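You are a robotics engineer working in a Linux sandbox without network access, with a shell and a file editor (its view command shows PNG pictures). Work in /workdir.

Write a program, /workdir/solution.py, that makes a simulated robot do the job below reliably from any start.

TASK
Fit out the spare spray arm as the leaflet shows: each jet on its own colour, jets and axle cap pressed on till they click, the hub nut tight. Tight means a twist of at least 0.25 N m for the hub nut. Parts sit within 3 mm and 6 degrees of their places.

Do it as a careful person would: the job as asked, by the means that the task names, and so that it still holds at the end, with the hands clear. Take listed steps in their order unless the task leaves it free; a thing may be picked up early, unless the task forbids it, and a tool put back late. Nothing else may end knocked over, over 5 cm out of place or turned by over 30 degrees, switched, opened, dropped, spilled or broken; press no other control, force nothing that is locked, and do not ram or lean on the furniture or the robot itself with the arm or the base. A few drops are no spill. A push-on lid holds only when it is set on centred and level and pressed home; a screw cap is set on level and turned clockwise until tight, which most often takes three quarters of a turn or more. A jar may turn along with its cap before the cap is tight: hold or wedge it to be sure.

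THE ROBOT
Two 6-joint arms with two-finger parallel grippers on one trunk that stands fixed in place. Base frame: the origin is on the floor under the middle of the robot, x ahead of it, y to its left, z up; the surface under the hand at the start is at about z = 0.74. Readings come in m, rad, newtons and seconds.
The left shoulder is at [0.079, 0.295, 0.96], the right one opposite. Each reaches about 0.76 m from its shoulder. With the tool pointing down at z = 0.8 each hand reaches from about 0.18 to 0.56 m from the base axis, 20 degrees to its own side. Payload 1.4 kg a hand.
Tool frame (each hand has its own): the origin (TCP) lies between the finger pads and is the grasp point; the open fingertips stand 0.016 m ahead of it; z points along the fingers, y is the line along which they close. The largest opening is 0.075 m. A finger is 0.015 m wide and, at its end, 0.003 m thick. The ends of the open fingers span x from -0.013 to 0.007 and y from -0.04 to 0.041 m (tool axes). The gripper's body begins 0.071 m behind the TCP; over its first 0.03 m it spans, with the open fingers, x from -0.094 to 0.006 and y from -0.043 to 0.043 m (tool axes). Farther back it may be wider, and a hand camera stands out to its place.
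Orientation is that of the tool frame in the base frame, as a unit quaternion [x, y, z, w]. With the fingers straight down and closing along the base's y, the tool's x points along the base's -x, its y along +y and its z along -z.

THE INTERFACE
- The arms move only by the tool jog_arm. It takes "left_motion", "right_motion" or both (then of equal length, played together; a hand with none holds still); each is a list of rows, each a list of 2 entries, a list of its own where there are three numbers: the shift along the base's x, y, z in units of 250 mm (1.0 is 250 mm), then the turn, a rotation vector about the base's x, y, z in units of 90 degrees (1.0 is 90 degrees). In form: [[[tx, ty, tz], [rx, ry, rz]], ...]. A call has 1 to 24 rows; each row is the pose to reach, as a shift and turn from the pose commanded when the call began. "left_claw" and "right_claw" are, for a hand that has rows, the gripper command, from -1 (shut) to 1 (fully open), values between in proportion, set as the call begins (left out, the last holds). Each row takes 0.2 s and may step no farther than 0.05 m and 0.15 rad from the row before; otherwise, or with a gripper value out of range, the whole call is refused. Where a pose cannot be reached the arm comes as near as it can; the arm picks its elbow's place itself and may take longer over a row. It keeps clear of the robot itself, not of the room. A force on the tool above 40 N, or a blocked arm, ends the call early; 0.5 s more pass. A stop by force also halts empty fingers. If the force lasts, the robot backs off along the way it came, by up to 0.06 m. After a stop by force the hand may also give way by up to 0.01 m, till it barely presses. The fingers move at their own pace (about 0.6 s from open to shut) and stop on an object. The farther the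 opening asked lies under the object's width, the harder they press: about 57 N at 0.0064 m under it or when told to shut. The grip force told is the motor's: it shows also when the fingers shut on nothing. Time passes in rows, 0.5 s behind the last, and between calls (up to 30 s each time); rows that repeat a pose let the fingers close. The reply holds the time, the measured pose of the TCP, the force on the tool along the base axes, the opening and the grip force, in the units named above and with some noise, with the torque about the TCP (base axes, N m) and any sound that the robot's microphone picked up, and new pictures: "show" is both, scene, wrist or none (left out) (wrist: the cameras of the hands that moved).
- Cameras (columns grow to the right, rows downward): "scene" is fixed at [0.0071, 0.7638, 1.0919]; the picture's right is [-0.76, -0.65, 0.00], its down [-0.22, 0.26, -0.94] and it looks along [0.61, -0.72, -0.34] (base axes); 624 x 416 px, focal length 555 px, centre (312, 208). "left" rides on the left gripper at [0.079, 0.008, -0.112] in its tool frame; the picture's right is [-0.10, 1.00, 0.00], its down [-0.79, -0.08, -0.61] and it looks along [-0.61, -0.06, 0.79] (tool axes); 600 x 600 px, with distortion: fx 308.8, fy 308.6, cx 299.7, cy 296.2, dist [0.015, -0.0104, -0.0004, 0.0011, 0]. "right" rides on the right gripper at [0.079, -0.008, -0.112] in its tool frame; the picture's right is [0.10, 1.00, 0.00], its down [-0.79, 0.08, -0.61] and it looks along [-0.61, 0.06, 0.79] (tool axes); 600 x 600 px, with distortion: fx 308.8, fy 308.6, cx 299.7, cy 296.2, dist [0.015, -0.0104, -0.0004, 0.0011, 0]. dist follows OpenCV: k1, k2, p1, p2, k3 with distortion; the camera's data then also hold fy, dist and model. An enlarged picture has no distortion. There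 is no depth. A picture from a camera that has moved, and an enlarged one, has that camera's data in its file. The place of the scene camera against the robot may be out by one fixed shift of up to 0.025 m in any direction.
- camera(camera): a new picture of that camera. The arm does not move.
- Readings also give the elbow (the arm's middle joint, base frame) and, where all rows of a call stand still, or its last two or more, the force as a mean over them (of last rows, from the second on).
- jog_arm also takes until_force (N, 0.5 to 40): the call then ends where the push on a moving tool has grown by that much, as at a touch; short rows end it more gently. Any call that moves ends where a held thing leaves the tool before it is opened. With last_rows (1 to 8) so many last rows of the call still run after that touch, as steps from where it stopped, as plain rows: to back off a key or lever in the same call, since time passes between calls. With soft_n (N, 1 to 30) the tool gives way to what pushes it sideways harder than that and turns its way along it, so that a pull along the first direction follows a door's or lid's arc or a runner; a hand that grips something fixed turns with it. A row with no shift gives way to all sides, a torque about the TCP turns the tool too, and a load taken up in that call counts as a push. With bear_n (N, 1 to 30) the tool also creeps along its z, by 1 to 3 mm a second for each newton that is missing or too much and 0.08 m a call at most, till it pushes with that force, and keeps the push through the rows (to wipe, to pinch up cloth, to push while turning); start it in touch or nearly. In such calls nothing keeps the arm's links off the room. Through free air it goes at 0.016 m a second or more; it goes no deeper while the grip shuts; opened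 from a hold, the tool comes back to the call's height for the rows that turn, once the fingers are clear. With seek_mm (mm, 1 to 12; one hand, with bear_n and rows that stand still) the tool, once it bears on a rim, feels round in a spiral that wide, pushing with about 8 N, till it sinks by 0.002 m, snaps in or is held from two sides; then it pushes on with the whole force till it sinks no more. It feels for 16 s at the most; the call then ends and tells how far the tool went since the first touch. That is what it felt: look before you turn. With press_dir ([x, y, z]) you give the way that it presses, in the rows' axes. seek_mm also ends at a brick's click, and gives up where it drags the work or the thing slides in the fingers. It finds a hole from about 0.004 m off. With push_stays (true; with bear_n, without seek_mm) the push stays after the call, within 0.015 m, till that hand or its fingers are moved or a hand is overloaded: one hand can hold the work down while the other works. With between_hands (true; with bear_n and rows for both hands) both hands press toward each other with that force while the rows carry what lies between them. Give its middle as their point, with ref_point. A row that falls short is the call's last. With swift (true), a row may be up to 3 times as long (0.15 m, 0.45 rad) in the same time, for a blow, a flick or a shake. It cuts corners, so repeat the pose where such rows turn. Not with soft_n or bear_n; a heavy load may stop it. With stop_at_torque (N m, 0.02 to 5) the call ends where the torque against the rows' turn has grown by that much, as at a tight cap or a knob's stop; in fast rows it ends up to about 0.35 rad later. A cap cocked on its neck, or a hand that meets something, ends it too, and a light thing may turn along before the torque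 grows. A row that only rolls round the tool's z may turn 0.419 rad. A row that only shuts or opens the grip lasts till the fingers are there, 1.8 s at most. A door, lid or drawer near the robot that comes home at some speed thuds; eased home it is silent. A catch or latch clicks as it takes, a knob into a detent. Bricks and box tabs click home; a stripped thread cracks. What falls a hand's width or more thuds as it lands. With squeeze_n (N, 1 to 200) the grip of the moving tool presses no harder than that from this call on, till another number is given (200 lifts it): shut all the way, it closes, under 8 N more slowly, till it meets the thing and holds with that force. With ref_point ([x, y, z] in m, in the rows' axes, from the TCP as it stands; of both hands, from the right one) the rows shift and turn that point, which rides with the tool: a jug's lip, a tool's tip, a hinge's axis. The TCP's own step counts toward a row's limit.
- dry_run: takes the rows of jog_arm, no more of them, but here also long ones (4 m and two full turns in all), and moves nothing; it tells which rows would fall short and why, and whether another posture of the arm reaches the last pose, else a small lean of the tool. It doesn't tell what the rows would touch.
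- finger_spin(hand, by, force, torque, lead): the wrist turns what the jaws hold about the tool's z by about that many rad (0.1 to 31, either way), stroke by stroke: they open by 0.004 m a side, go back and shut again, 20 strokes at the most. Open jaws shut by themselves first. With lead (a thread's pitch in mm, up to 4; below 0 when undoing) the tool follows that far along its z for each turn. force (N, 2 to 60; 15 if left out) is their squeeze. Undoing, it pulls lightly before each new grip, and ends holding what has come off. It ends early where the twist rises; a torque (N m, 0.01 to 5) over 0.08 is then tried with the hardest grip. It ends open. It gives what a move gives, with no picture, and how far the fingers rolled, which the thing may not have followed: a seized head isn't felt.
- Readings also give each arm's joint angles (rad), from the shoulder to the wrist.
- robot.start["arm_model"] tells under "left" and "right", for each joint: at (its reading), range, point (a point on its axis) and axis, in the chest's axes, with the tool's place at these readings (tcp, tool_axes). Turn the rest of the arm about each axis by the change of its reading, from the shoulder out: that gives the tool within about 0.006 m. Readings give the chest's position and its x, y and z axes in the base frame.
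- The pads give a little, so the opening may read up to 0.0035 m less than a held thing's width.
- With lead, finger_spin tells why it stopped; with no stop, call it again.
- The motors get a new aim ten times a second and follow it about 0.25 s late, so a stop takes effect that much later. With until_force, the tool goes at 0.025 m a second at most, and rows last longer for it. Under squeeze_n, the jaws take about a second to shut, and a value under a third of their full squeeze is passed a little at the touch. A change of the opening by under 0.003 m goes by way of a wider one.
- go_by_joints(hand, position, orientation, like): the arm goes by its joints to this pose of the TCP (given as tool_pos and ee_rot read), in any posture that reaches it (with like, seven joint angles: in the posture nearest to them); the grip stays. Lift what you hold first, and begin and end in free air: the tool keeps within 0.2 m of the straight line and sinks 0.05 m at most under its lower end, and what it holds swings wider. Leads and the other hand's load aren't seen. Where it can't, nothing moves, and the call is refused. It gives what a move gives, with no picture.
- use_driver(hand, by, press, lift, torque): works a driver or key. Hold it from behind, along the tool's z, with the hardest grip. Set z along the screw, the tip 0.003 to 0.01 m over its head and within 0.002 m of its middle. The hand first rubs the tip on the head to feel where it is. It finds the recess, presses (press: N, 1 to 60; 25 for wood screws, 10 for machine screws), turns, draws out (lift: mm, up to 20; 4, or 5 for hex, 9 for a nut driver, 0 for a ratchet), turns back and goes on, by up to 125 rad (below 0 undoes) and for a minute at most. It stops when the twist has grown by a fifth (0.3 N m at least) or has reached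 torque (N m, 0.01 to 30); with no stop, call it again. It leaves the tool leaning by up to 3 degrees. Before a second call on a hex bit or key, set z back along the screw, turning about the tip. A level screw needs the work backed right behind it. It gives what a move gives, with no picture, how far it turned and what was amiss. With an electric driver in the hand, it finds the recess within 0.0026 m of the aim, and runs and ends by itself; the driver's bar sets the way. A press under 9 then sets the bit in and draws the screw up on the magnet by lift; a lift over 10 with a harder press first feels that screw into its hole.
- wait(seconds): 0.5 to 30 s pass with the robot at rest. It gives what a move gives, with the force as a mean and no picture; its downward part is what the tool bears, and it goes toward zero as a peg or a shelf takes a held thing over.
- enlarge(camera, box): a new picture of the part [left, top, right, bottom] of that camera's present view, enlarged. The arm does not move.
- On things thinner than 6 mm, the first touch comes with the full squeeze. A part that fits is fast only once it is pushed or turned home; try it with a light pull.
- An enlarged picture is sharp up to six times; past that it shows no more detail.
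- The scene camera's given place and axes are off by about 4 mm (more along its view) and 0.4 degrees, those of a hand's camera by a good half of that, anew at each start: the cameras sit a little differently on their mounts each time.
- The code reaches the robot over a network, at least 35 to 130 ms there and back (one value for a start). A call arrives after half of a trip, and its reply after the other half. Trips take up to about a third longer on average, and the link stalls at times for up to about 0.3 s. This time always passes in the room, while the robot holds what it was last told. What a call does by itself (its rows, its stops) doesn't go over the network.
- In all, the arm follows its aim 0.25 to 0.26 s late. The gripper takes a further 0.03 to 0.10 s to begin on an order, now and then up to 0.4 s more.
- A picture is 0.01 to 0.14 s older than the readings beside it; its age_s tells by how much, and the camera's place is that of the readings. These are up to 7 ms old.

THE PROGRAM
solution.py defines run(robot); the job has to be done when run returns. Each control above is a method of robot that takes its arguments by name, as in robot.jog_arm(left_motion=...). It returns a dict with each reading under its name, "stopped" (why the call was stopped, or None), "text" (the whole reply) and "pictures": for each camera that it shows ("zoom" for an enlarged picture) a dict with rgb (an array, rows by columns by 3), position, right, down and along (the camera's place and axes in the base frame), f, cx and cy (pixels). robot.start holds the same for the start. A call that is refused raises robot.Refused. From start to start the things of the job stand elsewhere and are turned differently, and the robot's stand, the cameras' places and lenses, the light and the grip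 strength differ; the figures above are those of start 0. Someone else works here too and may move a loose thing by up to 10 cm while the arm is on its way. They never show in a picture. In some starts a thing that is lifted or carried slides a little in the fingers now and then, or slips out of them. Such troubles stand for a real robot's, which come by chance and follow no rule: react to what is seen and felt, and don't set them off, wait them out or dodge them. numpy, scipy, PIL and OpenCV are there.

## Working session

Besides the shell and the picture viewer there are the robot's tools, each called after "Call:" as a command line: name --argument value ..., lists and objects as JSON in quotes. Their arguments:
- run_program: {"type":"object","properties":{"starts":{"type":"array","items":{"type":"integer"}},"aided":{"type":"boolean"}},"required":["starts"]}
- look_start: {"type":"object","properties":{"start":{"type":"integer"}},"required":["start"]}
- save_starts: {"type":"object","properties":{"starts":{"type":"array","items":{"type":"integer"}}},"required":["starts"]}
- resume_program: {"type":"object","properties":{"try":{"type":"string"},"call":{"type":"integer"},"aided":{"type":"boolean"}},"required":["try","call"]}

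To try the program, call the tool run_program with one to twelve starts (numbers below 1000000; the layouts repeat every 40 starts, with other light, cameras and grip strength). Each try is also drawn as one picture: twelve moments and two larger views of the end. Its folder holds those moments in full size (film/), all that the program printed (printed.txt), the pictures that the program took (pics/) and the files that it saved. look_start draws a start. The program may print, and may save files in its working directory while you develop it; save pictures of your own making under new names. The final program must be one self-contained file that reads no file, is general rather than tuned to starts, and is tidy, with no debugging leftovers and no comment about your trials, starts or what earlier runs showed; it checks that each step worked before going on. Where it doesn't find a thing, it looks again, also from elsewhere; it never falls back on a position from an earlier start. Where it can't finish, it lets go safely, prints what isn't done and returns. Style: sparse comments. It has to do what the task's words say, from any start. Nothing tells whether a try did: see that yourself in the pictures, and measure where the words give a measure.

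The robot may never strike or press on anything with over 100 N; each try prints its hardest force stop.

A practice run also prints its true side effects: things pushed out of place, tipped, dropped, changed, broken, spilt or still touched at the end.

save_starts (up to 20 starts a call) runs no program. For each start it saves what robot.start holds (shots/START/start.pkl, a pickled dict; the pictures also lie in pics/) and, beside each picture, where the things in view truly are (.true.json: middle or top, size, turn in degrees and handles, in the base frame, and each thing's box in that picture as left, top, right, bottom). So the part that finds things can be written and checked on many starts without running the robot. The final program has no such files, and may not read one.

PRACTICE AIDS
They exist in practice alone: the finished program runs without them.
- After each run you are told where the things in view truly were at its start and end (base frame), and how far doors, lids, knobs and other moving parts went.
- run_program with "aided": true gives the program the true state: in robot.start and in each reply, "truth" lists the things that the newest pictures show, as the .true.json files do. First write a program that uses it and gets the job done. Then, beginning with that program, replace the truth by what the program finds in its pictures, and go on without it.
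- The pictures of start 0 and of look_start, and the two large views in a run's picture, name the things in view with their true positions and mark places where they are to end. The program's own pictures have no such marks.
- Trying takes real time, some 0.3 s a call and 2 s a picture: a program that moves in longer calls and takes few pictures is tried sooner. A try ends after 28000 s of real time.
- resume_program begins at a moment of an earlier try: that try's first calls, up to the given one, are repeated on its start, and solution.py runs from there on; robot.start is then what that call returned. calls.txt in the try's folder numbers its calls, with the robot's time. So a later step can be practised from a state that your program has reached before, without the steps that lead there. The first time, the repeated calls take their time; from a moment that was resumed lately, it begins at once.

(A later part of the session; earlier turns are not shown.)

Call:
run_program --starts '[520,521,522,523,524,525,526,527,528,529,530,531]'

```text
start 520: the program ran to its end; ended at 912 s after 646 calls; force stops 0; side effects: none; picture: runs/033_start520/film.png
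truly, at the start (base frame, m): spare spray arm middle [0.515, -0.021, 0.766], turned -90.0 degrees; hub seal middle [0.454, 0.278, 0.755], turned -90.0 degrees; bearing bush middle [0.445, 0.418, 0.746], turned 110.0 degrees; thrust washer middle [0.529, -0.318, 0.754], turned -90.0 degrees; spray disc middle [0.473, -0.385, 0.751], turned 158.0 degrees; red spray jet middle [0.349, 0.441, 0.748], turned -112.0 degrees; blue spray jet middle [0.373, 0.116, 0.748], turned -106.0 degrees; yellow spray jet middle [0.555, -0.371, 0.752], turned -134.0 degrees; blue spray jet middle [0.689, 0.201, 0.748], turned 95.0 degrees; yellow spray jet middle [0.611, 0.461, 0.748], turned -176.0 degrees; blue spray jet middle [0.559, -0.452, 0.748], turned 83.0 degrees; red spray jet middle [0.597, 0.416, 0.748], turned 123.0 degrees; hub nut middle [0.316, 0.276, 0.748], turned -131.0 degrees; axle cap middle [0.717, -0.402, 0.748], turned 147.0 degrees; beige narrow tray middle [0.489, -0.356, 0.747], turned -90.0 degrees; grey narrow tray middle [0.489, 0.314, 0.747], turned -90.0 degrees
truly, at the end (base frame, m): spare spray arm middle [0.514, -0.023, 0.766], turned -93.0 degrees; hub seal middle [0.514, -0.023, 0.763], turned -128.0 degrees; bearing bush middle [0.514, -0.023, 0.772], turned -9.0 degrees; spray disc middle [0.508, -0.173, 0.77], turned 124.0 degrees; red spray jet middle [0.523, 0.172, 0.766], turned -123.0 degrees; blue spray jet middle [0.524, 0.132, 0.766], turned -97.0 degrees; yellow spray jet middle [0.506, -0.083, 0.766], turned -112.0 degrees; blue spray jet middle [0.523, 0.049, 0.766], turned 84.0 degrees; yellow spray jet middle [0.515, 0.092, 0.766], turned 150.0 degrees; blue spray jet middle [0.515, -0.12, 0.766], turned 172.0 degrees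; red spray jet middle [0.506, -0.221, 0.766], turned 40.0 degrees; hub nut middle [0.514, -0.023, 0.786], turned -180.0 degrees; axle cap middle [0.508, -0.173, 0.786], turned 172.0 degrees; green glass cloth middle [0.476, 0.531, 0.764], its own corners [[0.521, 0.575, 0.743], [0.487, 0.47, 0.741], [0.533, 0.487, 0.773], [0.449, 0.642, 0.741]], 20% lying open; red tea towel middle [0.509, -0.549, 0.76], its own corners [[0.392, -0.554, 0.741], [0.483, -0.588, 0.741], [0.637, -0.497, 0.741], [0.544, -0.579, 0.774]], 17% lying open; beige narrow tray middle [0.489, -0.356, 0.747], turned -90.0 degrees

start 521: the program ran to its end; ended at 830 s after 654 calls; force stops 0; side effects: none; picture: runs/033_start521/film.png
truly, at the start (base frame, m): spare spray arm middle [0.515, -0.092, 0.766], turned -90.0 degrees; hub seal middle [0.454, 0.207, 0.755], turned -90.0 degrees; bearing bush middle [0.608, 0.223, 0.75], turned 49.0 degrees; thrust washer middle [0.529, -0.389, 0.754], turned -90.0 degrees; spray disc middle [0.351, -0.296, 0.747], turned -130.0 degrees; red spray jet middle [0.353, 0.116, 0.748], turned -152.0 degrees; blue spray jet middle [0.696, 0.285, 0.748], turned -24.0 degrees; yellow spray jet middle [0.432, -0.325, 0.748], turned -22.0 degrees; blue spray jet middle [0.438, 0.145, 0.748], turned 52.0 degrees; yellow spray jet middle [0.541, 0.244, 0.752], turned 41.0 degrees; blue spray jet middle [0.709, -0.523, 0.748], turned -175.0 degrees; red spray jet middle [0.333, 0.068, 0.748], turned -53.0 degrees; hub nut middle [0.383, 0.28, 0.752], turned 8.0 degrees; axle cap middle [0.325, -0.423, 0.748], turned -6.0 degrees; grey narrow tray middle [0.489, 0.243, 0.747], turned -90.0 degrees; green glass cloth middle [0.476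, 0.46, 0.764], its own corners [[0.521, 0.504, 0.743], [0.487, 0.399, 0.741], [0.533, 0.416, 0.773], [0.449, 0.571, 0.741]], 20% lying open
truly, at the end (base frame, m): spare spray arm middle [0.516, -0.099, 0.766], turned -95.0 degrees; hub seal middle [0.515, -0.099, 0.763], turned -116.0 degrees; bearing bush middle [0.515, -0.098, 0.772], turned 11.0 degrees; spray disc middle [0.502, -0.248, 0.77], turned 176.0 degrees; red spray jet middle [0.497, -0.296, 0.766], turned 168.0 degrees; blue spray jet middle [0.528, -0.028, 0.766], turned -52.0 degrees; yellow spray jet middle [0.504, -0.158, 0.766], turned -10.0 degrees; blue spray jet middle [0.533, 0.055, 0.766], turned 99.0 degrees; yellow spray jet middle [0.523, 0.016, 0.766], turned 21.0 degrees; blue spray jet middle [0.511, -0.196, 0.766], turned -140.0 degrees; red spray jet middle [0.534, 0.095, 0.766], turned -27.0 degrees; hub nut middle [0.516, -0.099, 0.786], turned -48.0 degrees; axle cap middle [0.501, -0.248, 0.786], turned 0.0 degrees; green glass cloth middle [0.476, 0.46, 0.764], its own corners [[0.521, 0.504, 0.743], [0.487, 0.399, 0.741], [0.533, 0.416, 0.773], [0.449, 0.571, 0.741]], 20% lying open; beige narrow tray middle [0.489, -0.427, 0.747], turned -90.0 degrees; red tea towel middle [0.509, -0.619, 0.76], its own corners [[0.392, -0.624, 0.741], [0.483, -0.659, 0.741], [0.637, -0.568, 0.741], [0.544, -0.649, 0.774]], 17% lying open

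start 522: the program ran to its end; ended at 847 s after 657 calls; force stops 0; side effects: none; picture: runs/033_start522/film.png
truly, at the start (base frame, m): spare spray arm middle [0.443, -0.016, 0.766], turned -100.0 degrees; hub seal middle [0.384, 0.278, 0.755], turned -90.0 degrees; bearing bush middle [0.39, 0.42, 0.746], turned 44.0 degrees; thrust washer middle [0.472, -0.349, 0.754], turned -83.0 degrees; spray disc middle [0.333, -0.382, 0.751], turned -162.0 degrees; red spray jet middle [0.677, 0.385, 0.748], turned -141.0 degrees; blue spray jet middle [0.546, 0.372, 0.752], turned -105.0 degrees; yellow spray jet middle [0.537, -0.233, 0.748], turned -140.0 degrees; blue spray jet middle [0.238, 0.09, 0.748], turned -22.0 degrees; yellow spray jet middle [0.568, 0.198, 0.748], turned 167.0 degrees; blue spray jet middle [0.505, -0.4, 0.752], turned 45.0 degrees; red spray jet middle [0.268, 0.2, 0.748], turned 5.0 degrees; hub nut middle [0.445, 0.369, 0.752], turned -97.0 degrees; axle cap middle [0.321, -0.24, 0.748], turned -179.0 degrees; grey narrow tray middle [0.419, 0.314, 0.747], turned -90.0 degrees; beige narrow tray middle [0.437, -0.392, 0.747], turned -83.0 degrees
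truly, at the end (base frame, m): spare spray arm middle [0.432, -0.013, 0.766], turned -106.0 degrees; hub seal middle [0.432, -0.013, 0.763], turned -128.0 degrees; bearing bush middle [0.432, -0.013, 0.772], turned -64.0 degrees; spray disc middle [0.392, -0.157, 0.77], turned 144.0 degrees; red spray jet middle [0.379, -0.203, 0.766], turned 159.0 degrees; blue spray jet middle [0.477, 0.136, 0.766], turned -122.0 degrees; yellow spray jet middle [0.41, -0.069, 0.766], turned -152.0 degrees; blue spray jet middle [0.457, 0.055, 0.766], turned 32.0 degrees; yellow spray jet middle [0.459, 0.099, 0.766], turned 153.0 degrees; blue spray jet middle [0.411, -0.108, 0.766], turned 71.0 degrees; red spray jet middle [0.484, 0.175, 0.766], turned 59.0 degrees; hub nut middle [0.432, -0.013, 0.786], turned 125.0 degrees; axle cap middle [0.392, -0.157, 0.786], turned 163.0 degrees; green glass cloth middle [0.405, 0.531, 0.764], its own corners [[0.45, 0.575, 0.742], [0.416, 0.47, 0.741], [0.462, 0.487, 0.773], [0.378, 0.642, 0.741]], 20% lying open; red tea towel middle [0.438, -0.549, 0.76], its own corners [[0.321, -0.554, 0.741], [0.413, -0.588, 0.741], [0.566, -0.497, 0.741], [0.474, -0.579, 0.774]], 17% lying open; beige narrow tray middle [0.437, -0.392, 0.747], turned -83.0 degrees

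start 523: the program ran to its end; ended at 882 s after 638 calls; force stops 0; side effects: none; picture: runs/033_start523/film.png
truly, at the start (base frame, m): spare spray arm middle [0.515, -0.021, 0.766], turned -90.0 degrees; hub seal middle [0.454, 0.278, 0.755], turned -90.0 degrees; bearing bush middle [0.581, 0.34, 0.75], turned -44.0 degrees; thrust washer middle [0.529, -0.318, 0.754], turned -90.0 degrees; spray disc middle [0.708, -0.432, 0.747], turned -170.0 degrees; red spray jet middle [0.383, 0.383, 0.752], turned -131.0 degrees; blue spray jet middle [0.415, 0.209, 0.748], turned -111.0 degrees; yellow spray jet middle [0.442, -0.258, 0.748], turned -138.0 degrees; blue spray jet middle [0.728, 0.39, 0.748], turned 171.0 degrees; yellow spray jet middle [0.368, 0.279, 0.752], turned -42.0 degrees; blue spray jet middle [0.351, -0.299, 0.752], turned -152.0 degrees; red spray jet middle [0.603, 0.181, 0.748], turned -87.0 degrees; hub nut middle [0.672, 0.278, 0.748], turned -90.0 degrees; axle cap middle [0.569, -0.355, 0.752], turned -70.0 degrees; grey narrow tray middle [0.489, 0.314, 0.747], turned -90.0 degrees; beige narrow tray middle [0.489, -0.356, 0.747], turned -90.0 degrees
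truly, at the end (base frame, m): spare spray arm middle [0.513, -0.02, 0.766], turned -92.0 degrees; hub seal middle [0.513, -0.021, 0.763], turned -118.0 degrees; bearing bush middle [0.513, -0.02, 0.772], turned -84.0 degrees; spray disc middle [0.507, -0.17, 0.77], turned 158.0 degrees; red spray jet middle [0.521, 0.175, 0.766], turned -68.0 degrees; blue spray jet middle [0.522, 0.135, 0.766], turned -113.0 degrees; blue spray jet middle [0.522, 0.052, 0.766], turned 122.0 degrees; yellow spray jet middle [0.514, 0.095, 0.766], turned -58.0 degrees; hub nut middle [0.513, -0.02, 0.786], turned -129.0 degrees; axle cap middle [0.507, -0.17, 0.786], turned -57.0 degrees; green glass cloth middle [0.476, 0.531, 0.764], its own corners [[0.521, 0.575, 0.743], [0.487, 0.47, 0.741], [0.533, 0.487, 0.773], [0.449, 0.642, 0.741]], 20% lying open; red tea towel middle [0.509, -0.549, 0.76], its own corners [[0.392, -0.554, 0.741], [0.483, -0.588, 0.741], [0.637, -0.497, 0.741], [0.544, -0.579, 0.774]], 17% lying open; beige narrow tray middle [0.489, -0.356, 0.747], turned -90.0 degrees; grey narrow tray middle [0.489, 0.314, 0.747], turned -90.0 degrees

start 524: the program ran to its end; ended at 990 s after 735 calls; force stops 0; side effects: none; picture: runs/033_start524/film.png
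truly, at the start (base frame, m): spare spray arm middle [0.515, -0.092, 0.766], turned -90.0 degrees; hub seal middle [0.454, 0.207, 0.755], turned -90.0 degrees; bearing bush middle [0.425, 0.346, 0.746], turned -170.0 degrees; thrust washer middle [0.534, -0.38, 0.754], turned -89.0 degrees; spray disc middle [0.712, -0.453, 0.747], turned 44.0 degrees; red spray jet middle [0.608, 0.106, 0.748], turned 72.0 degrees; blue spray jet middle [0.594, 0.382, 0.748], turned 38.0 degrees; yellow spray jet middle [0.579, -0.459, 0.752], turned 139.0 degrees; blue spray jet middle [0.348, 0.021, 0.748], turned 109.0 degrees; yellow spray jet middle [0.485, 0.297, 0.752], turned -38.0 degrees; blue spray jet middle [0.575, -0.323, 0.748], turned 156.0 degrees; red spray jet middle [0.339, 0.39, 0.748], turned 169.0 degrees; hub nut middle [0.395, 0.093, 0.748], turned -110.0 degrees; axle cap middle [0.363, -0.429, 0.752], turned 39.0 degrees; grey narrow tray middle [0.489, 0.243, 0.747], turned -90.0 degrees; beige narrow tray middle [0.495, -0.419, 0.747], turned -89.0 degrees
truly, at the end (base frame, m): spare spray arm middle [0.518, -0.097, 0.766], turned -93.0 degrees; hub seal middle [0.518, -0.097, 0.763], turned -123.0 degrees; bearing bush middle [0.517, -0.097, 0.772], turned 74.0 degrees; spray disc middle [0.511, -0.247, 0.77], turned 14.0 degrees; red spray jet middle [0.509, -0.294, 0.766], turned 19.0 degrees; blue spray jet middle [0.518, -0.194, 0.766], turned -29.0 degrees; yellow spray jet middle [0.509, -0.156, 0.766], turned 172.0 degrees; blue spray jet middle [0.528, 0.058, 0.766], turned 123.0 degrees; yellow spray jet middle [0.519, 0.018, 0.766], turned -61.0 degrees; blue spray jet middle [0.527, -0.025, 0.766], turned 75.0 degrees; red spray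 jet middle [0.526, 0.098, 0.766], turned 156.0 degrees; hub nut middle [0.518, -0.097, 0.786], turned -155.0 degrees; axle cap middle [0.511, -0.247, 0.786], turned 55.0 degrees; green glass cloth middle [0.476, 0.46, 0.764], its own corners [[0.521, 0.504, 0.743], [0.487, 0.399, 0.741], [0.533, 0.416, 0.773], [0.449, 0.571, 0.741]], 20% lying open; red tea towel middle [0.509, -0.619, 0.76], its own corners [[0.392, -0.624, 0.741], [0.483, -0.659, 0.741], [0.637, -0.568, 0.741], [0.544, -0.649, 0.774]], 17% lying open; beige narrow tray middle [0.495, -0.419, 0.747], turned -89.0 degrees

start 525: the program ran to its end; ended at 801 s after 633 calls; force stops 0; side effects: none; picture: runs/033_start525/film.png
truly, at the start (base frame, m): spare spray arm middle [0.477, -0.053, 0.766], turned -91.0 degrees; hub seal middle [0.419, 0.243, 0.755], turned -90.0 degrees; bearing bush middle [0.535, 0.269, 0.75], turned 129.0 degrees; thrust washer middle [0.503, -0.397, 0.754], turned -83.0 degrees; spray disc middle [0.347, -0.424, 0.751], turned 126.0 degrees; red spray jet middle [0.641, 0.195, 0.748], turned 42.0 degrees; blue spray jet middle [0.394, 0.165, 0.748], turned -111.0 degrees; yellow spray jet middle [0.549, -0.444, 0.752], turned 43.0 degrees; blue spray jet middle [0.625, 0.387, 0.748], turned -173.0 degrees; yellow spray jet middle [0.351, 0.403, 0.748], turned -114.0 degrees; blue spray jet middle [0.415, -0.494, 0.752], turned 13.0 degrees; red spray jet middle [0.291, 0.406, 0.748], turned -27.0 degrees; hub nut middle [0.668, 0.233, 0.748], turned 43.0 degrees; axle cap middle [0.576, -0.239, 0.748], turned 2.0 degrees; green glass cloth middle [0.441, 0.496, 0.764], its own corners [[0.485, 0.539, 0.743], [0.451, 0.435, 0.741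], [0.498, 0.451, 0.773], [0.414, 0.606, 0.741]], 20% lying open; beige narrow tray middle [0.467, -0.439, 0.747], turned -83.0 degrees
truly, at the end (base frame, m): spare spray arm middle [0.471, -0.054, 0.766], turned -95.0 degrees; hub seal middle [0.471, -0.054, 0.763], turned -113.0 degrees; bearing bush middle [0.47, -0.054, 0.772], turned 90.0 degrees; spray disc middle [0.458, -0.203, 0.77], turned 84.0 degrees; red spray jet middle [0.455, -0.251, 0.766], turned 0.0 degrees; blue spray jet middle [0.486, 0.1, 0.766], turned -109.0 degrees; yellow spray jet middle [0.46, -0.113, 0.766], turned 60.0 degrees; blue spray jet middle [0.483, 0.017, 0.766], turned 141.0 degrees; yellow spray jet middle [0.476, 0.061, 0.766], turned -146.0 degrees; blue spray jet middle [0.468, -0.151, 0.766], turned 32.0 degrees; red spray jet middle [0.487, 0.141, 0.766], turned -71.0 degrees; hub nut middle [0.471, -0.054, 0.786], turned 6.0 degrees; axle cap middle [0.459, -0.203, 0.786], turned 9.0 degrees; green glass cloth middle [0.441, 0.496, 0.764], its own corners [[0.485, 0.539, 0.743], [0.451, 0.435, 0.741], [0.498, 0.451, 0.773], [0.414, 0.606, 0.741]], 20% lying open; red tea towel middle [0.473, -0.584, 0.76], its own corners [[0.356, -0.589, 0.741], [0.448, -0.624, 0.741], [0.602, -0.533, 0.741], [0.509, -0.614, 0.774]], 17% lying open; beige narrow tray middle [0.467, -0.438, 0.747], turned -83.0 degrees

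start 526: the program ran to its end; ended at 936 s after 719 calls; force stops 0; side effects: none; picture: runs/033_start526/film.png
truly, at the start (base frame, m): spare spray arm middle [0.55, 0.014, 0.766], turned -90.0 degrees; hub seal middle [0.49, 0.313, 0.755], turned -90.0 degrees; bearing bush middle [0.433, 0.362, 0.75], turned -17.0 degrees; thrust washer middle [0.572, -0.304, 0.754], turned -88.0 degrees; spray disc middle [0.488, -0.341, 0.751], turned 151.0 degrees; red spray jet middle [0.631, 0.329, 0.752], turned -147.0 degrees; blue spray jet middle [0.391, 0.247, 0.748], turned -13.0 degrees; yellow spray jet middle [0.401, -0.189, 0.748], turned -54.0 degrees; blue spray jet middle [0.354, 0.279, 0.748], turned 160.0 degrees; yellow spray jet middle [0.736, 0.309, 0.748], turned 162.0 degrees; blue spray jet middle [0.43, -0.165, 0.748], turned 17.0 degrees; red spray jet middle [0.43, 0.185, 0.748], turned -130.0 degrees; hub nut middle [0.376, 0.16, 0.748], turned -123.0 degrees; axle cap middle [0.655, -0.303, 0.752], turned -51.0 degrees; grey narrow tray middle [0.525, 0.349, 0.747], turned -90.0 degrees; red tea towel middle [0.544, -0.513, 0.76], its own corners [[0.427, -0.518, 0.741], [0.519, -0.553, 0.741], [0.672, -0.462, 0.741], [0.58, -0.543, 0.774]], 17% lying open
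truly, at the end (base frame, m): spare spray arm middle [0.573, 0.014, 0.766], turned -98.0 degrees; hub seal middle [0.573, 0.014, 0.763], turned -130.0 degrees; bearing bush middle [0.574, 0.014, 0.772], turned -68.0 degrees; spray disc middle [0.552, -0.134, 0.77], turned 106.0 degrees; red spray jet middle [0.544, -0.182, 0.766], turned 161.0 degrees; blue spray jet middle [0.598, 0.167, 0.766], turned -37.0 degrees; yellow spray jet middle [0.558, -0.044, 0.766], turned -53.0 degrees; blue spray jet middle [0.589, 0.084, 0.766], turned 118.0 degrees; yellow spray jet middle [0.586, 0.128, 0.766], turned 144.0 degrees; blue spray jet middle [0.564, -0.083, 0.766], turned 12.0 degrees; red spray jet middle [0.601, 0.207, 0.766], turned -141.0 degrees; hub nut middle [0.573, 0.014, 0.786], turned -159.0 degrees; axle cap middle [0.551, -0.134, 0.786], turned -44.0 degrees; green glass cloth middle [0.511, 0.567, 0.764], its own corners [[0.556, 0.61, 0.743], [0.522, 0.505, 0.741], [0.569, 0.522, 0.773], [0.484, 0.677, 0.741]], 20% lying open; red tea towel middle [0.544, -0.513, 0.76], its own corners [[0.427, -0.518, 0.741], [0.519, -0.553, 0.741], [0.672, -0.462, 0.741], [0.58, -0.543, 0.774]], 17% lying open; grey narrow tray middle [0.525, 0.349, 0.747], turned -90.0 degrees

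start 527: the program ran to its end; ended at 776 s after 594 calls; force stops 0; side effects: none; picture: runs/033_start527/film.png
truly, at the start (base frame, m): spare spray arm middle [0.444, 0.049, 0.766], turned -90.0 degrees; hub seal middle [0.384, 0.349, 0.755], turned -90.0 degrees; bearing bush middle [0.314, 0.423, 0.75], turned -90.0 degrees; thrust washer middle [0.488, -0.257, 0.754], turned -79.0 degrees; spray disc middle [0.356, -0.317, 0.751], turned 155.0 degrees; red spray jet middle [0.292, 0.326, 0.752], turned -66.0 degrees; blue spray jet middle [0.645, 0.502, 0.748], turned 41.0 degrees; yellow spray jet middle [0.448, -0.283, 0.752], turned 147.0 degrees; blue spray jet middle [0.343, 0.481, 0.748], turned 108.0 degrees; yellow spray jet middle [0.267, 0.263, 0.748], turned -179.0 degrees; blue spray jet middle [0.253, -0.215, 0.748], turned -164.0 degrees; red spray jet middle [0.316, 0.24, 0.748], turned -38.0 degrees; hub nut middle [0.427, 0.43, 0.752], turned -163.0 degrees; axle cap middle [0.503, -0.331, 0.752], turned -79.0 degrees; grey narrow tray middle [0.419, 0.385, 0.747], turned -90.0 degrees; red tea towel middle [0.438, -0.478, 0.76], its own corners [[0.321, -0.483, 0.741], [0.413, -0.518, 0.741], [0.566, -0.427, 0.741], [0.474, -0.508, 0.774]], 17% lying open
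truly, at the end (base frame, m): spare spray arm middle [0.449, 0.049, 0.766], turned -92.0 degrees; hub seal middle [0.448, 0.049, 0.763], turned -126.0 degrees; bearing bush middle [0.449, 0.049, 0.772], turned -127.0 degrees; spray disc middle [0.444, -0.101, 0.77], turned 102.0 degrees; blue spray jet middle [0.457, 0.12, 0.766], turned 24.0 degrees; yellow spray jet middle [0.441, -0.011, 0.766], turned 151.0 degrees; blue spray jet middle [0.457, 0.204, 0.766], turned 21.0 degrees; yellow spray jet middle [0.449, 0.164, 0.766], turned -141.0 degrees; blue spray jet middle [0.451, -0.048, 0.766], turned 153.0 degrees; red spray jet middle [0.456, 0.244, 0.766], turned -36.0 degrees; hub nut middle [0.449, 0.049, 0.786], turned -150.0 degrees; axle cap middle [0.444, -0.101, 0.786], turned -58.0 degrees; green glass cloth middle [0.405, 0.602, 0.764], its own corners [[0.45, 0.645, 0.743], [0.416, 0.541, 0.741], [0.463, 0.557, 0.773], [0.378, 0.713, 0.741]], 20% lying open; red tea towel middle [0.438, -0.478, 0.76], its own corners [[0.321, -0.483, 0.741], [0.413, -0.518, 0.741], [0.566, -0.427, 0.741], [0.474, -0.508, 0.774]], 17% lying open; grey narrow tray middle [0.419, 0.385, 0.747], turned -90.0 degrees; beige narrow tray middle [0.456, -0.302, 0.747], turned -79.0 degrees

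start 528: the program ran to its end; ended at 777 s after 583 calls; force stops 0; side effects: none; picture: runs/033_start528/film.png
truly, at the start (base frame, m): spare spray arm middle [0.373, -0.021, 0.766], turned -90.0 degrees; hub seal middle [0.315, 0.283, 0.755], turned -93.0 degrees; bearing bush middle [0.388, 0.332, 0.75], turned -47.0 degrees; thrust washer middle [0.396, -0.343, 0.754], turned -86.0 degrees; spray disc middle [0.575, -0.364, 0.747], turned -55.0 degrees; red spray jet middle [0.224, 0.169, 0.748], turned 31.0 degrees; blue spray jet middle [0.188, 0.102, 0.748], turned -153.0 degrees; yellow spray jet middle [0.506, -0.246, 0.748], turned 47.0 degrees; blue spray jet middle [0.195, 0.206, 0.748], turned 139.0 degrees; yellow spray jet middle [0.484, 0.192, 0.748], turned -78.0 degrees; blue spray jet middle [0.228, -0.29, 0.748], turned -148.0 degrees; red spray jet middle [0.309, 0.441, 0.748], turned 178.0 degrees; hub nut middle [0.46, 0.293, 0.752], turned -36.0 degrees; axle cap middle [0.475, -0.397, 0.752], turned -64.0 degrees; grey narrow tray middle [0.352, 0.317, 0.747], turned -93.0 degrees; beige narrow tray middle [0.359, -0.384, 0.747], turned -86.0 degrees
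truly, at the end (base frame, m): spare spray arm middle [0.367, -0.018, 0.766], turned -93.0 degrees; hub seal middle [0.367, -0.018, 0.763], turned -120.0 degrees; bearing bush middle [0.367, -0.017, 0.772], turned -93.0 degrees; spray disc middle [0.358, -0.168, 0.77], turned 26.0 degrees; red spray jet middle [0.377, 0.177, 0.766], turned 67.0 degrees; blue spray jet middle [0.378, 0.137, 0.766], turned -166.0 degrees; yellow spray jet middle [0.357, -0.077, 0.766], turned 82.0 degrees; blue spray jet middle [0.377, 0.054, 0.766], turned 123.0 degrees; yellow spray jet middle [0.369, 0.097, 0.766], turned -92.0 degrees; blue spray jet middle [0.366, -0.115, 0.766], turned -175.0 degrees; hub nut middle [0.367, -0.018, 0.786], turned -84.0 degrees; axle cap middle [0.359, -0.167, 0.786], turned -53.0 degrees; green glass cloth middle [0.334, 0.531, 0.764], its own corners [[0.379, 0.575, 0.742], [0.345, 0.47, 0.741], [0.392, 0.487, 0.773], [0.308, 0.642, 0.741]], 20% lying open; red tea towel middle [0.367, -0.549, 0.76], its own corners [[0.25, -0.554, 0.741], [0.342, -0.588, 0.741], [0.496, -0.497, 0.741], [0.403, -0.579, 0.774]], 17% lying open; beige narrow tray middle [0.359, -0.384, 0.747], turned -86.0 degrees; grey narrow tray middle [0.352, 0.317, 0.747], turned -93.0 degrees

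start 529: the program ran to its end; ended at 901 s after 637 calls; force stops 0; side effects: none; picture: runs/033_start529/film.png
truly, at the start (base frame, m): spare spray arm middle [0.515, -0.161, 0.766], turned -88.0 degrees; hub seal middle [0.454, 0.137, 0.755], turned -90.0 degrees; bearing bush middle [0.307, -0.039, 0.746], turned 59.0 degrees; thrust washer middle [0.529, -0.46, 0.754], turned -90.0 degrees; spray disc middle [0.377, -0.497, 0.751], turned -124.0 degrees; red spray jet middle [0.672, -0.007, 0.748], turned -54.0 degrees; blue spray jet middle [0.512, 0.222, 0.752], turned 50.0 degrees; yellow spray jet middle [0.319, -0.404, 0.748], turned 82.0 degrees; blue spray jet middle [0.553, 0.241, 0.752], turned 27.0 degrees; yellow spray jet middle [0.339, 0.066, 0.748], turned 119.0 degrees; blue spray jet middle [0.717, -0.548, 0.748], turned 70.0 degrees; red spray jet middle [0.33, 0.17, 0.748], turned -60.0 degrees; hub nut middle [0.376, 0.011, 0.748], turned -139.0 degrees; axle cap middle [0.493, -0.436, 0.752], turned -129.0 degrees; grey narrow tray middle [0.489, 0.173, 0.747], turned -90.0 degrees; green glass cloth middle [0.476, 0.39, 0.764], its own corners [[0.521, 0.433, 0.743], [0.487, 0.328, 0.741], [0.533, 0.345, 0.773], [0.449, 0.5, 0.741]], 20% lying open
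truly, at the end (base frame, m): spare spray arm middle [0.519, -0.161, 0.766], turned -89.0 degrees; hub seal middle [0.519, -0.161, 0.763], turned -126.0 degrees; bearing bush middle [0.518, -0.161, 0.772], turned 35.0 degrees; spray disc middle [0.52, -0.312, 0.77], turned -156.0 degrees; red spray jet middle [0.52, -0.359, 0.766], turned -100.0 degrees; blue spray jet middle [0.52, -0.006, 0.766], turned 25.0 degrees; blue spray jet middle [0.524, -0.089, 0.766], turned 76.0 degrees; yellow spray jet middle [0.513, -0.046, 0.766], turned 97.0 degrees; red spray jet middle [0.517, 0.034, 0.766], turned -59.0 degrees; hub nut middle [0.519, -0.161, 0.786], turned -171.0 degrees; axle cap middle [0.52, -0.311, 0.786], turned -51.0 degrees; beige narrow tray middle [0.489, -0.498, 0.747], turned -90.0 degrees; green glass cloth middle [0.476, 0.39, 0.764], its own corners [[0.521, 0.433, 0.743], [0.487, 0.328, 0.741], [0.533, 0.345, 0.773], [0.449, 0.5, 0.741]], 20% lying open; red tea towel middle [0.509, -0.69, 0.76], its own corners [[0.392, -0.695, 0.741], [0.483, -0.73, 0.741], [0.637, -0.639, 0.741], [0.544, -0.72, 0.774]], 17% lying open

start 530: the program ran to its end; ended at 835 s after 631 calls; force stops 0; side effects: none; picture: runs/033_start530/film.png
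truly, at the start (base frame, m): spare spray arm middle [0.444, -0.163, 0.766], turned -90.0 degrees; hub seal middle [0.384, 0.137, 0.755], turned -90.0 degrees; bearing bush middle [0.642, 0.106, 0.746], turned -116.0 degrees; thrust washer middle [0.459, -0.46, 0.754], turned -90.0 degrees; spray disc middle [0.292, -0.324, 0.747], turned 56.0 degrees; red spray jet middle [0.237, -0.024, 0.748], turned -154.0 degrees; blue spray jet middle [0.634, 0.226, 0.748], turned 92.0 degrees; yellow spray jet middle [0.548, -0.566, 0.752], turned -69.0 degrees; blue spray jet middle [0.284, 0.211, 0.752], turned 125.0 degrees; yellow spray jet middle [0.328, 0.031, 0.748], turned -75.0 degrees; blue spray jet middle [0.584, -0.6, 0.748], turned 14.0 degrees; red spray jet middle [0.283, 0.305, 0.748], turned 154.0 degrees; hub nut middle [0.52, 0.192, 0.752], turned 125.0 degrees; axle cap middle [0.25, -0.456, 0.748], turned -162.0 degrees; grey narrow tray middle [0.419, 0.173, 0.747], turned -90.0 degrees; green glass cloth middle [0.405, 0.39, 0.764], its own corners [[0.45, 0.433, 0.743], [0.416, 0.328, 0.741], [0.462, 0.345, 0.773], [0.378, 0.5, 0.741]], 20% lying open
truly, at the end (base frame, m): spare spray arm middle [0.452, -0.161, 0.766], turned -90.0 degrees; hub seal middle [0.452, -0.161, 0.763], turned -131.0 degrees; bearing bush middle [0.452, -0.161, 0.772], turned -140.0 degrees; spray disc middle [0.452, -0.31, 0.77], turned 140.0 degrees; red spray jet middle [0.451, 0.034, 0.766], turned -106.0 degrees; blue spray jet middle [0.458, -0.089, 0.766], turned 46.0 degrees; yellow spray jet middle [0.446, -0.221, 0.766], turned 31.0 degrees; blue spray jet middle [0.455, -0.006, 0.766], turned 115.0 degrees; yellow spray jet middle [0.448, -0.046, 0.766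], turned -62.0 degrees; blue spray jet middle [0.457, -0.258, 0.766], turned 49.0 degrees; red spray jet middle [0.452, -0.359, 0.766], turned 71.0 degrees; hub nut middle [0.452, -0.161, 0.786], turned 74.0 degrees; axle cap middle [0.452, -0.311, 0.786], turned -173.0 degrees; beige narrow tray middle [0.418, -0.498, 0.747], turned -90.0 degrees; green glass cloth middle [0.405, 0.39, 0.764], its own corners [[0.45, 0.433, 0.743], [0.416, 0.328, 0.741], [0.462, 0.345, 0.773], [0.378, 0.5, 0.741]], 20% lying open; red tea towel middle [0.438, -0.69, 0.76], its own corners [[0.321, -0.695, 0.741], [0.413, -0.73, 0.741], [0.566, -0.639, 0.741], [0.474, -0.72, 0.774]], 17% lying open

start 531: the program ran to its end; ended at 845 s after 619 calls; force stops 0; side effects: none; picture: runs/033_start531/film.png
truly, at the start (base frame, m): spare spray arm middle [0.409, -0.127, 0.766], turned -90.0 degrees; hub seal middle [0.348, 0.172, 0.755], turned -90.0 degrees; bearing bush middle [0.303, 0.26, 0.75], turned -154.0 degrees; thrust washer middle [0.423, -0.424, 0.754], turned -90.0 degrees; spray disc middle [0.37, -0.503, 0.751], turned -8.0 degrees; red spray jet middle [0.452, 0.144, 0.752], turned -141.0 degrees; blue spray jet middle [0.217, 0.316, 0.748], turned 158.0 degrees; yellow spray jet middle [0.238, -0.316, 0.748], turned 171.0 degrees; blue spray jet middle [0.5, 0.338, 0.748], turned 175.0 degrees; yellow spray jet middle [0.429, 0.212, 0.752], turned -103.0 degrees; blue spray jet middle [0.547, -0.355, 0.748], turned 80.0 degrees; red spray jet middle [0.568, 0.202, 0.748], turned -49.0 degrees; hub nut middle [0.211, 0.155, 0.748], turned 116.0 degrees; axle cap middle [0.557, -0.578, 0.748], turned -84.0 degrees; beige narrow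 tray middle [0.383, -0.462, 0.747], turned -90.0 degrees; grey narrow tray middle [0.383, 0.208, 0.747], turned -90.0 degrees
truly, at the end (base frame, m): spare spray arm middle [0.403, -0.128, 0.766], turned -92.0 degrees; hub seal middle [0.403, -0.128, 0.763], turned -126.0 degrees; bearing bush middle [0.403, -0.129, 0.772], turned -149.0 degrees; spray disc middle [0.396, -0.279, 0.77], turned 86.0 degrees; red spray jet middle [0.412, 0.066, 0.766], turned 114.0 degrees; blue spray jet middle [0.412, -0.057, 0.766], turned -150.0 degrees; blue spray jet middle [0.413, 0.026, 0.766], turned 150.0 degrees; yellow spray jet middle [0.404, -0.013, 0.766], turned -115.0 degrees; red spray jet middle [0.395, -0.326, 0.766], turned -121.0 degrees; hub nut middle [0.403, -0.128, 0.786], turned 119.0 degrees; axle cap middle [0.397, -0.278, 0.786], turned -60.0 degrees; green glass cloth middle [0.37, 0.425, 0.764], its own corners [[0.415, 0.468, 0.743], [0.381, 0.364, 0.741], [0.427, 0.381, 0.773], [0.343, 0.536, 0.741]], 20% lying open; beige narrow tray middle [0.383, -0.462, 0.747], turned -90.0 degrees; red tea towel middle [0.402, -0.655, 0.76], its own corners [[0.285, -0.66, 0.741], [0.377, -0.694, 0.741], [0.531, -0.603, 0.741], [0.438, -0.685, 0.774]], 17% lying open; grey narrow tray middle [0.383, 0.208, 0.747], turned -90.0 degrees
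```

```bash
cd /workdir; wc -c runs/033_*/printed.txt; ls runs/033_start523 runs/033_start523/film; ls runs/033_start523/pics | tail -8; head -c 900 runs/033_start523/calls.txt; grep -n 'stop_at_torque' runs/033_start523/calls.txt | cut -c1-300 | tail -3
```

```text
0 runs/033_start520/printed.txt
0 runs/033_start521/printed.txt
0 runs/033_start522/printed.txt
0 runs/033_start523/printed.txt
0 runs/033_start524/printed.txt
0 runs/033_start525/printed.txt
0 runs/033_start526/printed.txt
0 runs/033_start527/printed.txt
0 runs/033_start528/printed.txt
0 runs/033_start529/printed.txt
0 runs/033_start530/printed.txt
0 runs/033_start531/printed.txt
0 total
runs/033_start523:
calls.txt
film
film.png
pics
printed.txt
solution.py

runs/033_start523/film:
00_0s.png
01_43s.png
02_66s.png
03_118s.png
04_167s.png
05_211s.png
06_295s.png
07_371s.png
08_515s.png
09_712s.png
10_794s.png
11_882s.png
671_right.json
671_right.png
675_right.json
675_right.png
687_right.json
687_right.png
688_zoom.json
688_zoom.png
1 4.2 s jog_arm
2 9.1 s jog_arm
3 13.8 s jog_arm
4 13.9 s camera
5 16.0 s jog_arm
6 16.1 s camera
7 19.4 s jog_arm
8 19.6 s camera
9 23.3 s jog_arm
10 23.4 s camera
11 26.1 s jog_arm
12 26.2 s camera
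13 30.4 s jog_arm
14 30.5 s camera
15 33.1 s jog_arm
16 33.2 s camera
17 37.0 s jog_arm
18 37.0 s camera
19 42.6 s jog_arm
20 43.8 s jog_arm
21 48.6 s jog_arm
22 48.7 s camera
23 50.8 s jog_arm
24 50.9 s camera
25 54.1 s jog_arm
26 54.2 s camera
27 57.9 s jog_arm
28 58.0 s camera
29 60.8 s jog_arm
30 60.9 s camera
31 66.0 s jog_arm
32 66.1 s camera
33 69.2 s jog_arm
34 69.3 s camera
35 73.5 s jog_arm
36 73.6 s camera
37 79.2 s jog_arm
38 80.5 s jog_arm
39 85.2 s jog_arm
40 85.3 s camera
41 106.5 s jog_arm
42 112.2 s jog_arm
43 112.2 s camera
44 114.5 s jog_arm
45 114.6 s enlarge
46 118.3 s jog_arm
47 119.1 s jog_arm
48 120.0 s jog_arm
49 121.0 s jog_arm
50 122.2 s jog_arm
51 126.1 s jog_arm
```

View /workdir/runs/033_start523/film.png

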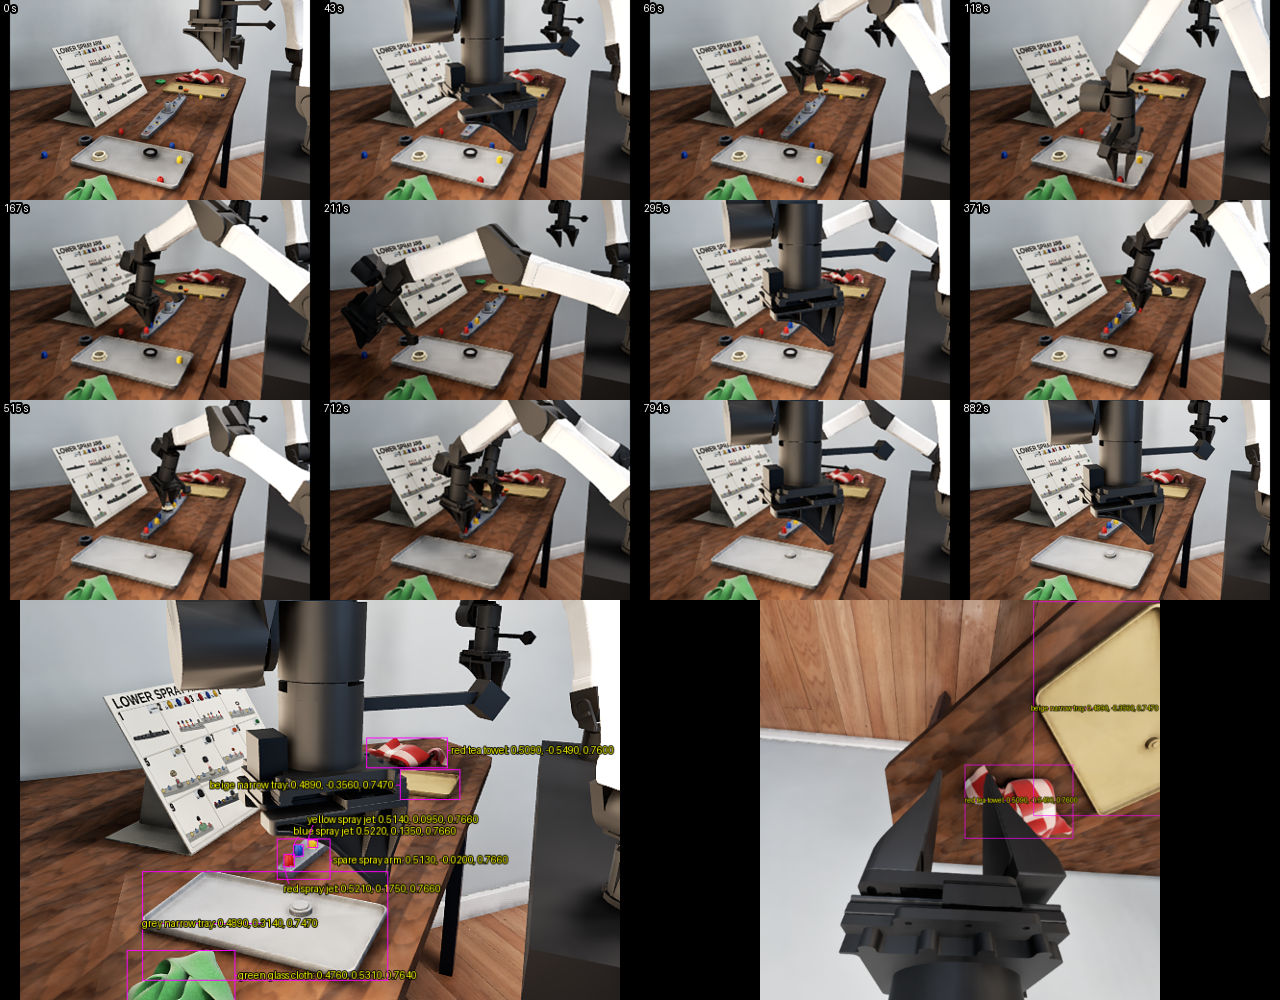

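```bash
cd /workdir; cmp solution.py runs/033_start523/solution.py && echo same; cat > dev/ends.py <<'E'
import sys,glob,cv2,numpy as np
tiles=[]
for d in sorted(glob.glob(f'/workdir/runs/{sys.argv[1]}_*')):
    ps=sorted((p for p in glob.glob(d+'/pics/*.png') if 'zoom' not in p and 'scene' not in p), key=lambda p:int(p.split('/')[-1].split('_')[0]))
    im=cv2.resize(cv2.imread(ps[-1])[:420],(500,350),interpolation=cv2.INTER_AREA)
    cv2.putText(im,d.split('start')[-1],(5,22),0,0.8,(0,255,255),2); tiles.append(im)
while len(tiles)%3: tiles.append(0*tiles[0])
cv2.imwrite('/tmp/ends.png',np.vstack([np.hstack(tiles[i:i+3]) for i in range(0,len(tiles),3)]))
E
python3 dev/ends.py 033
```

```text
same
```

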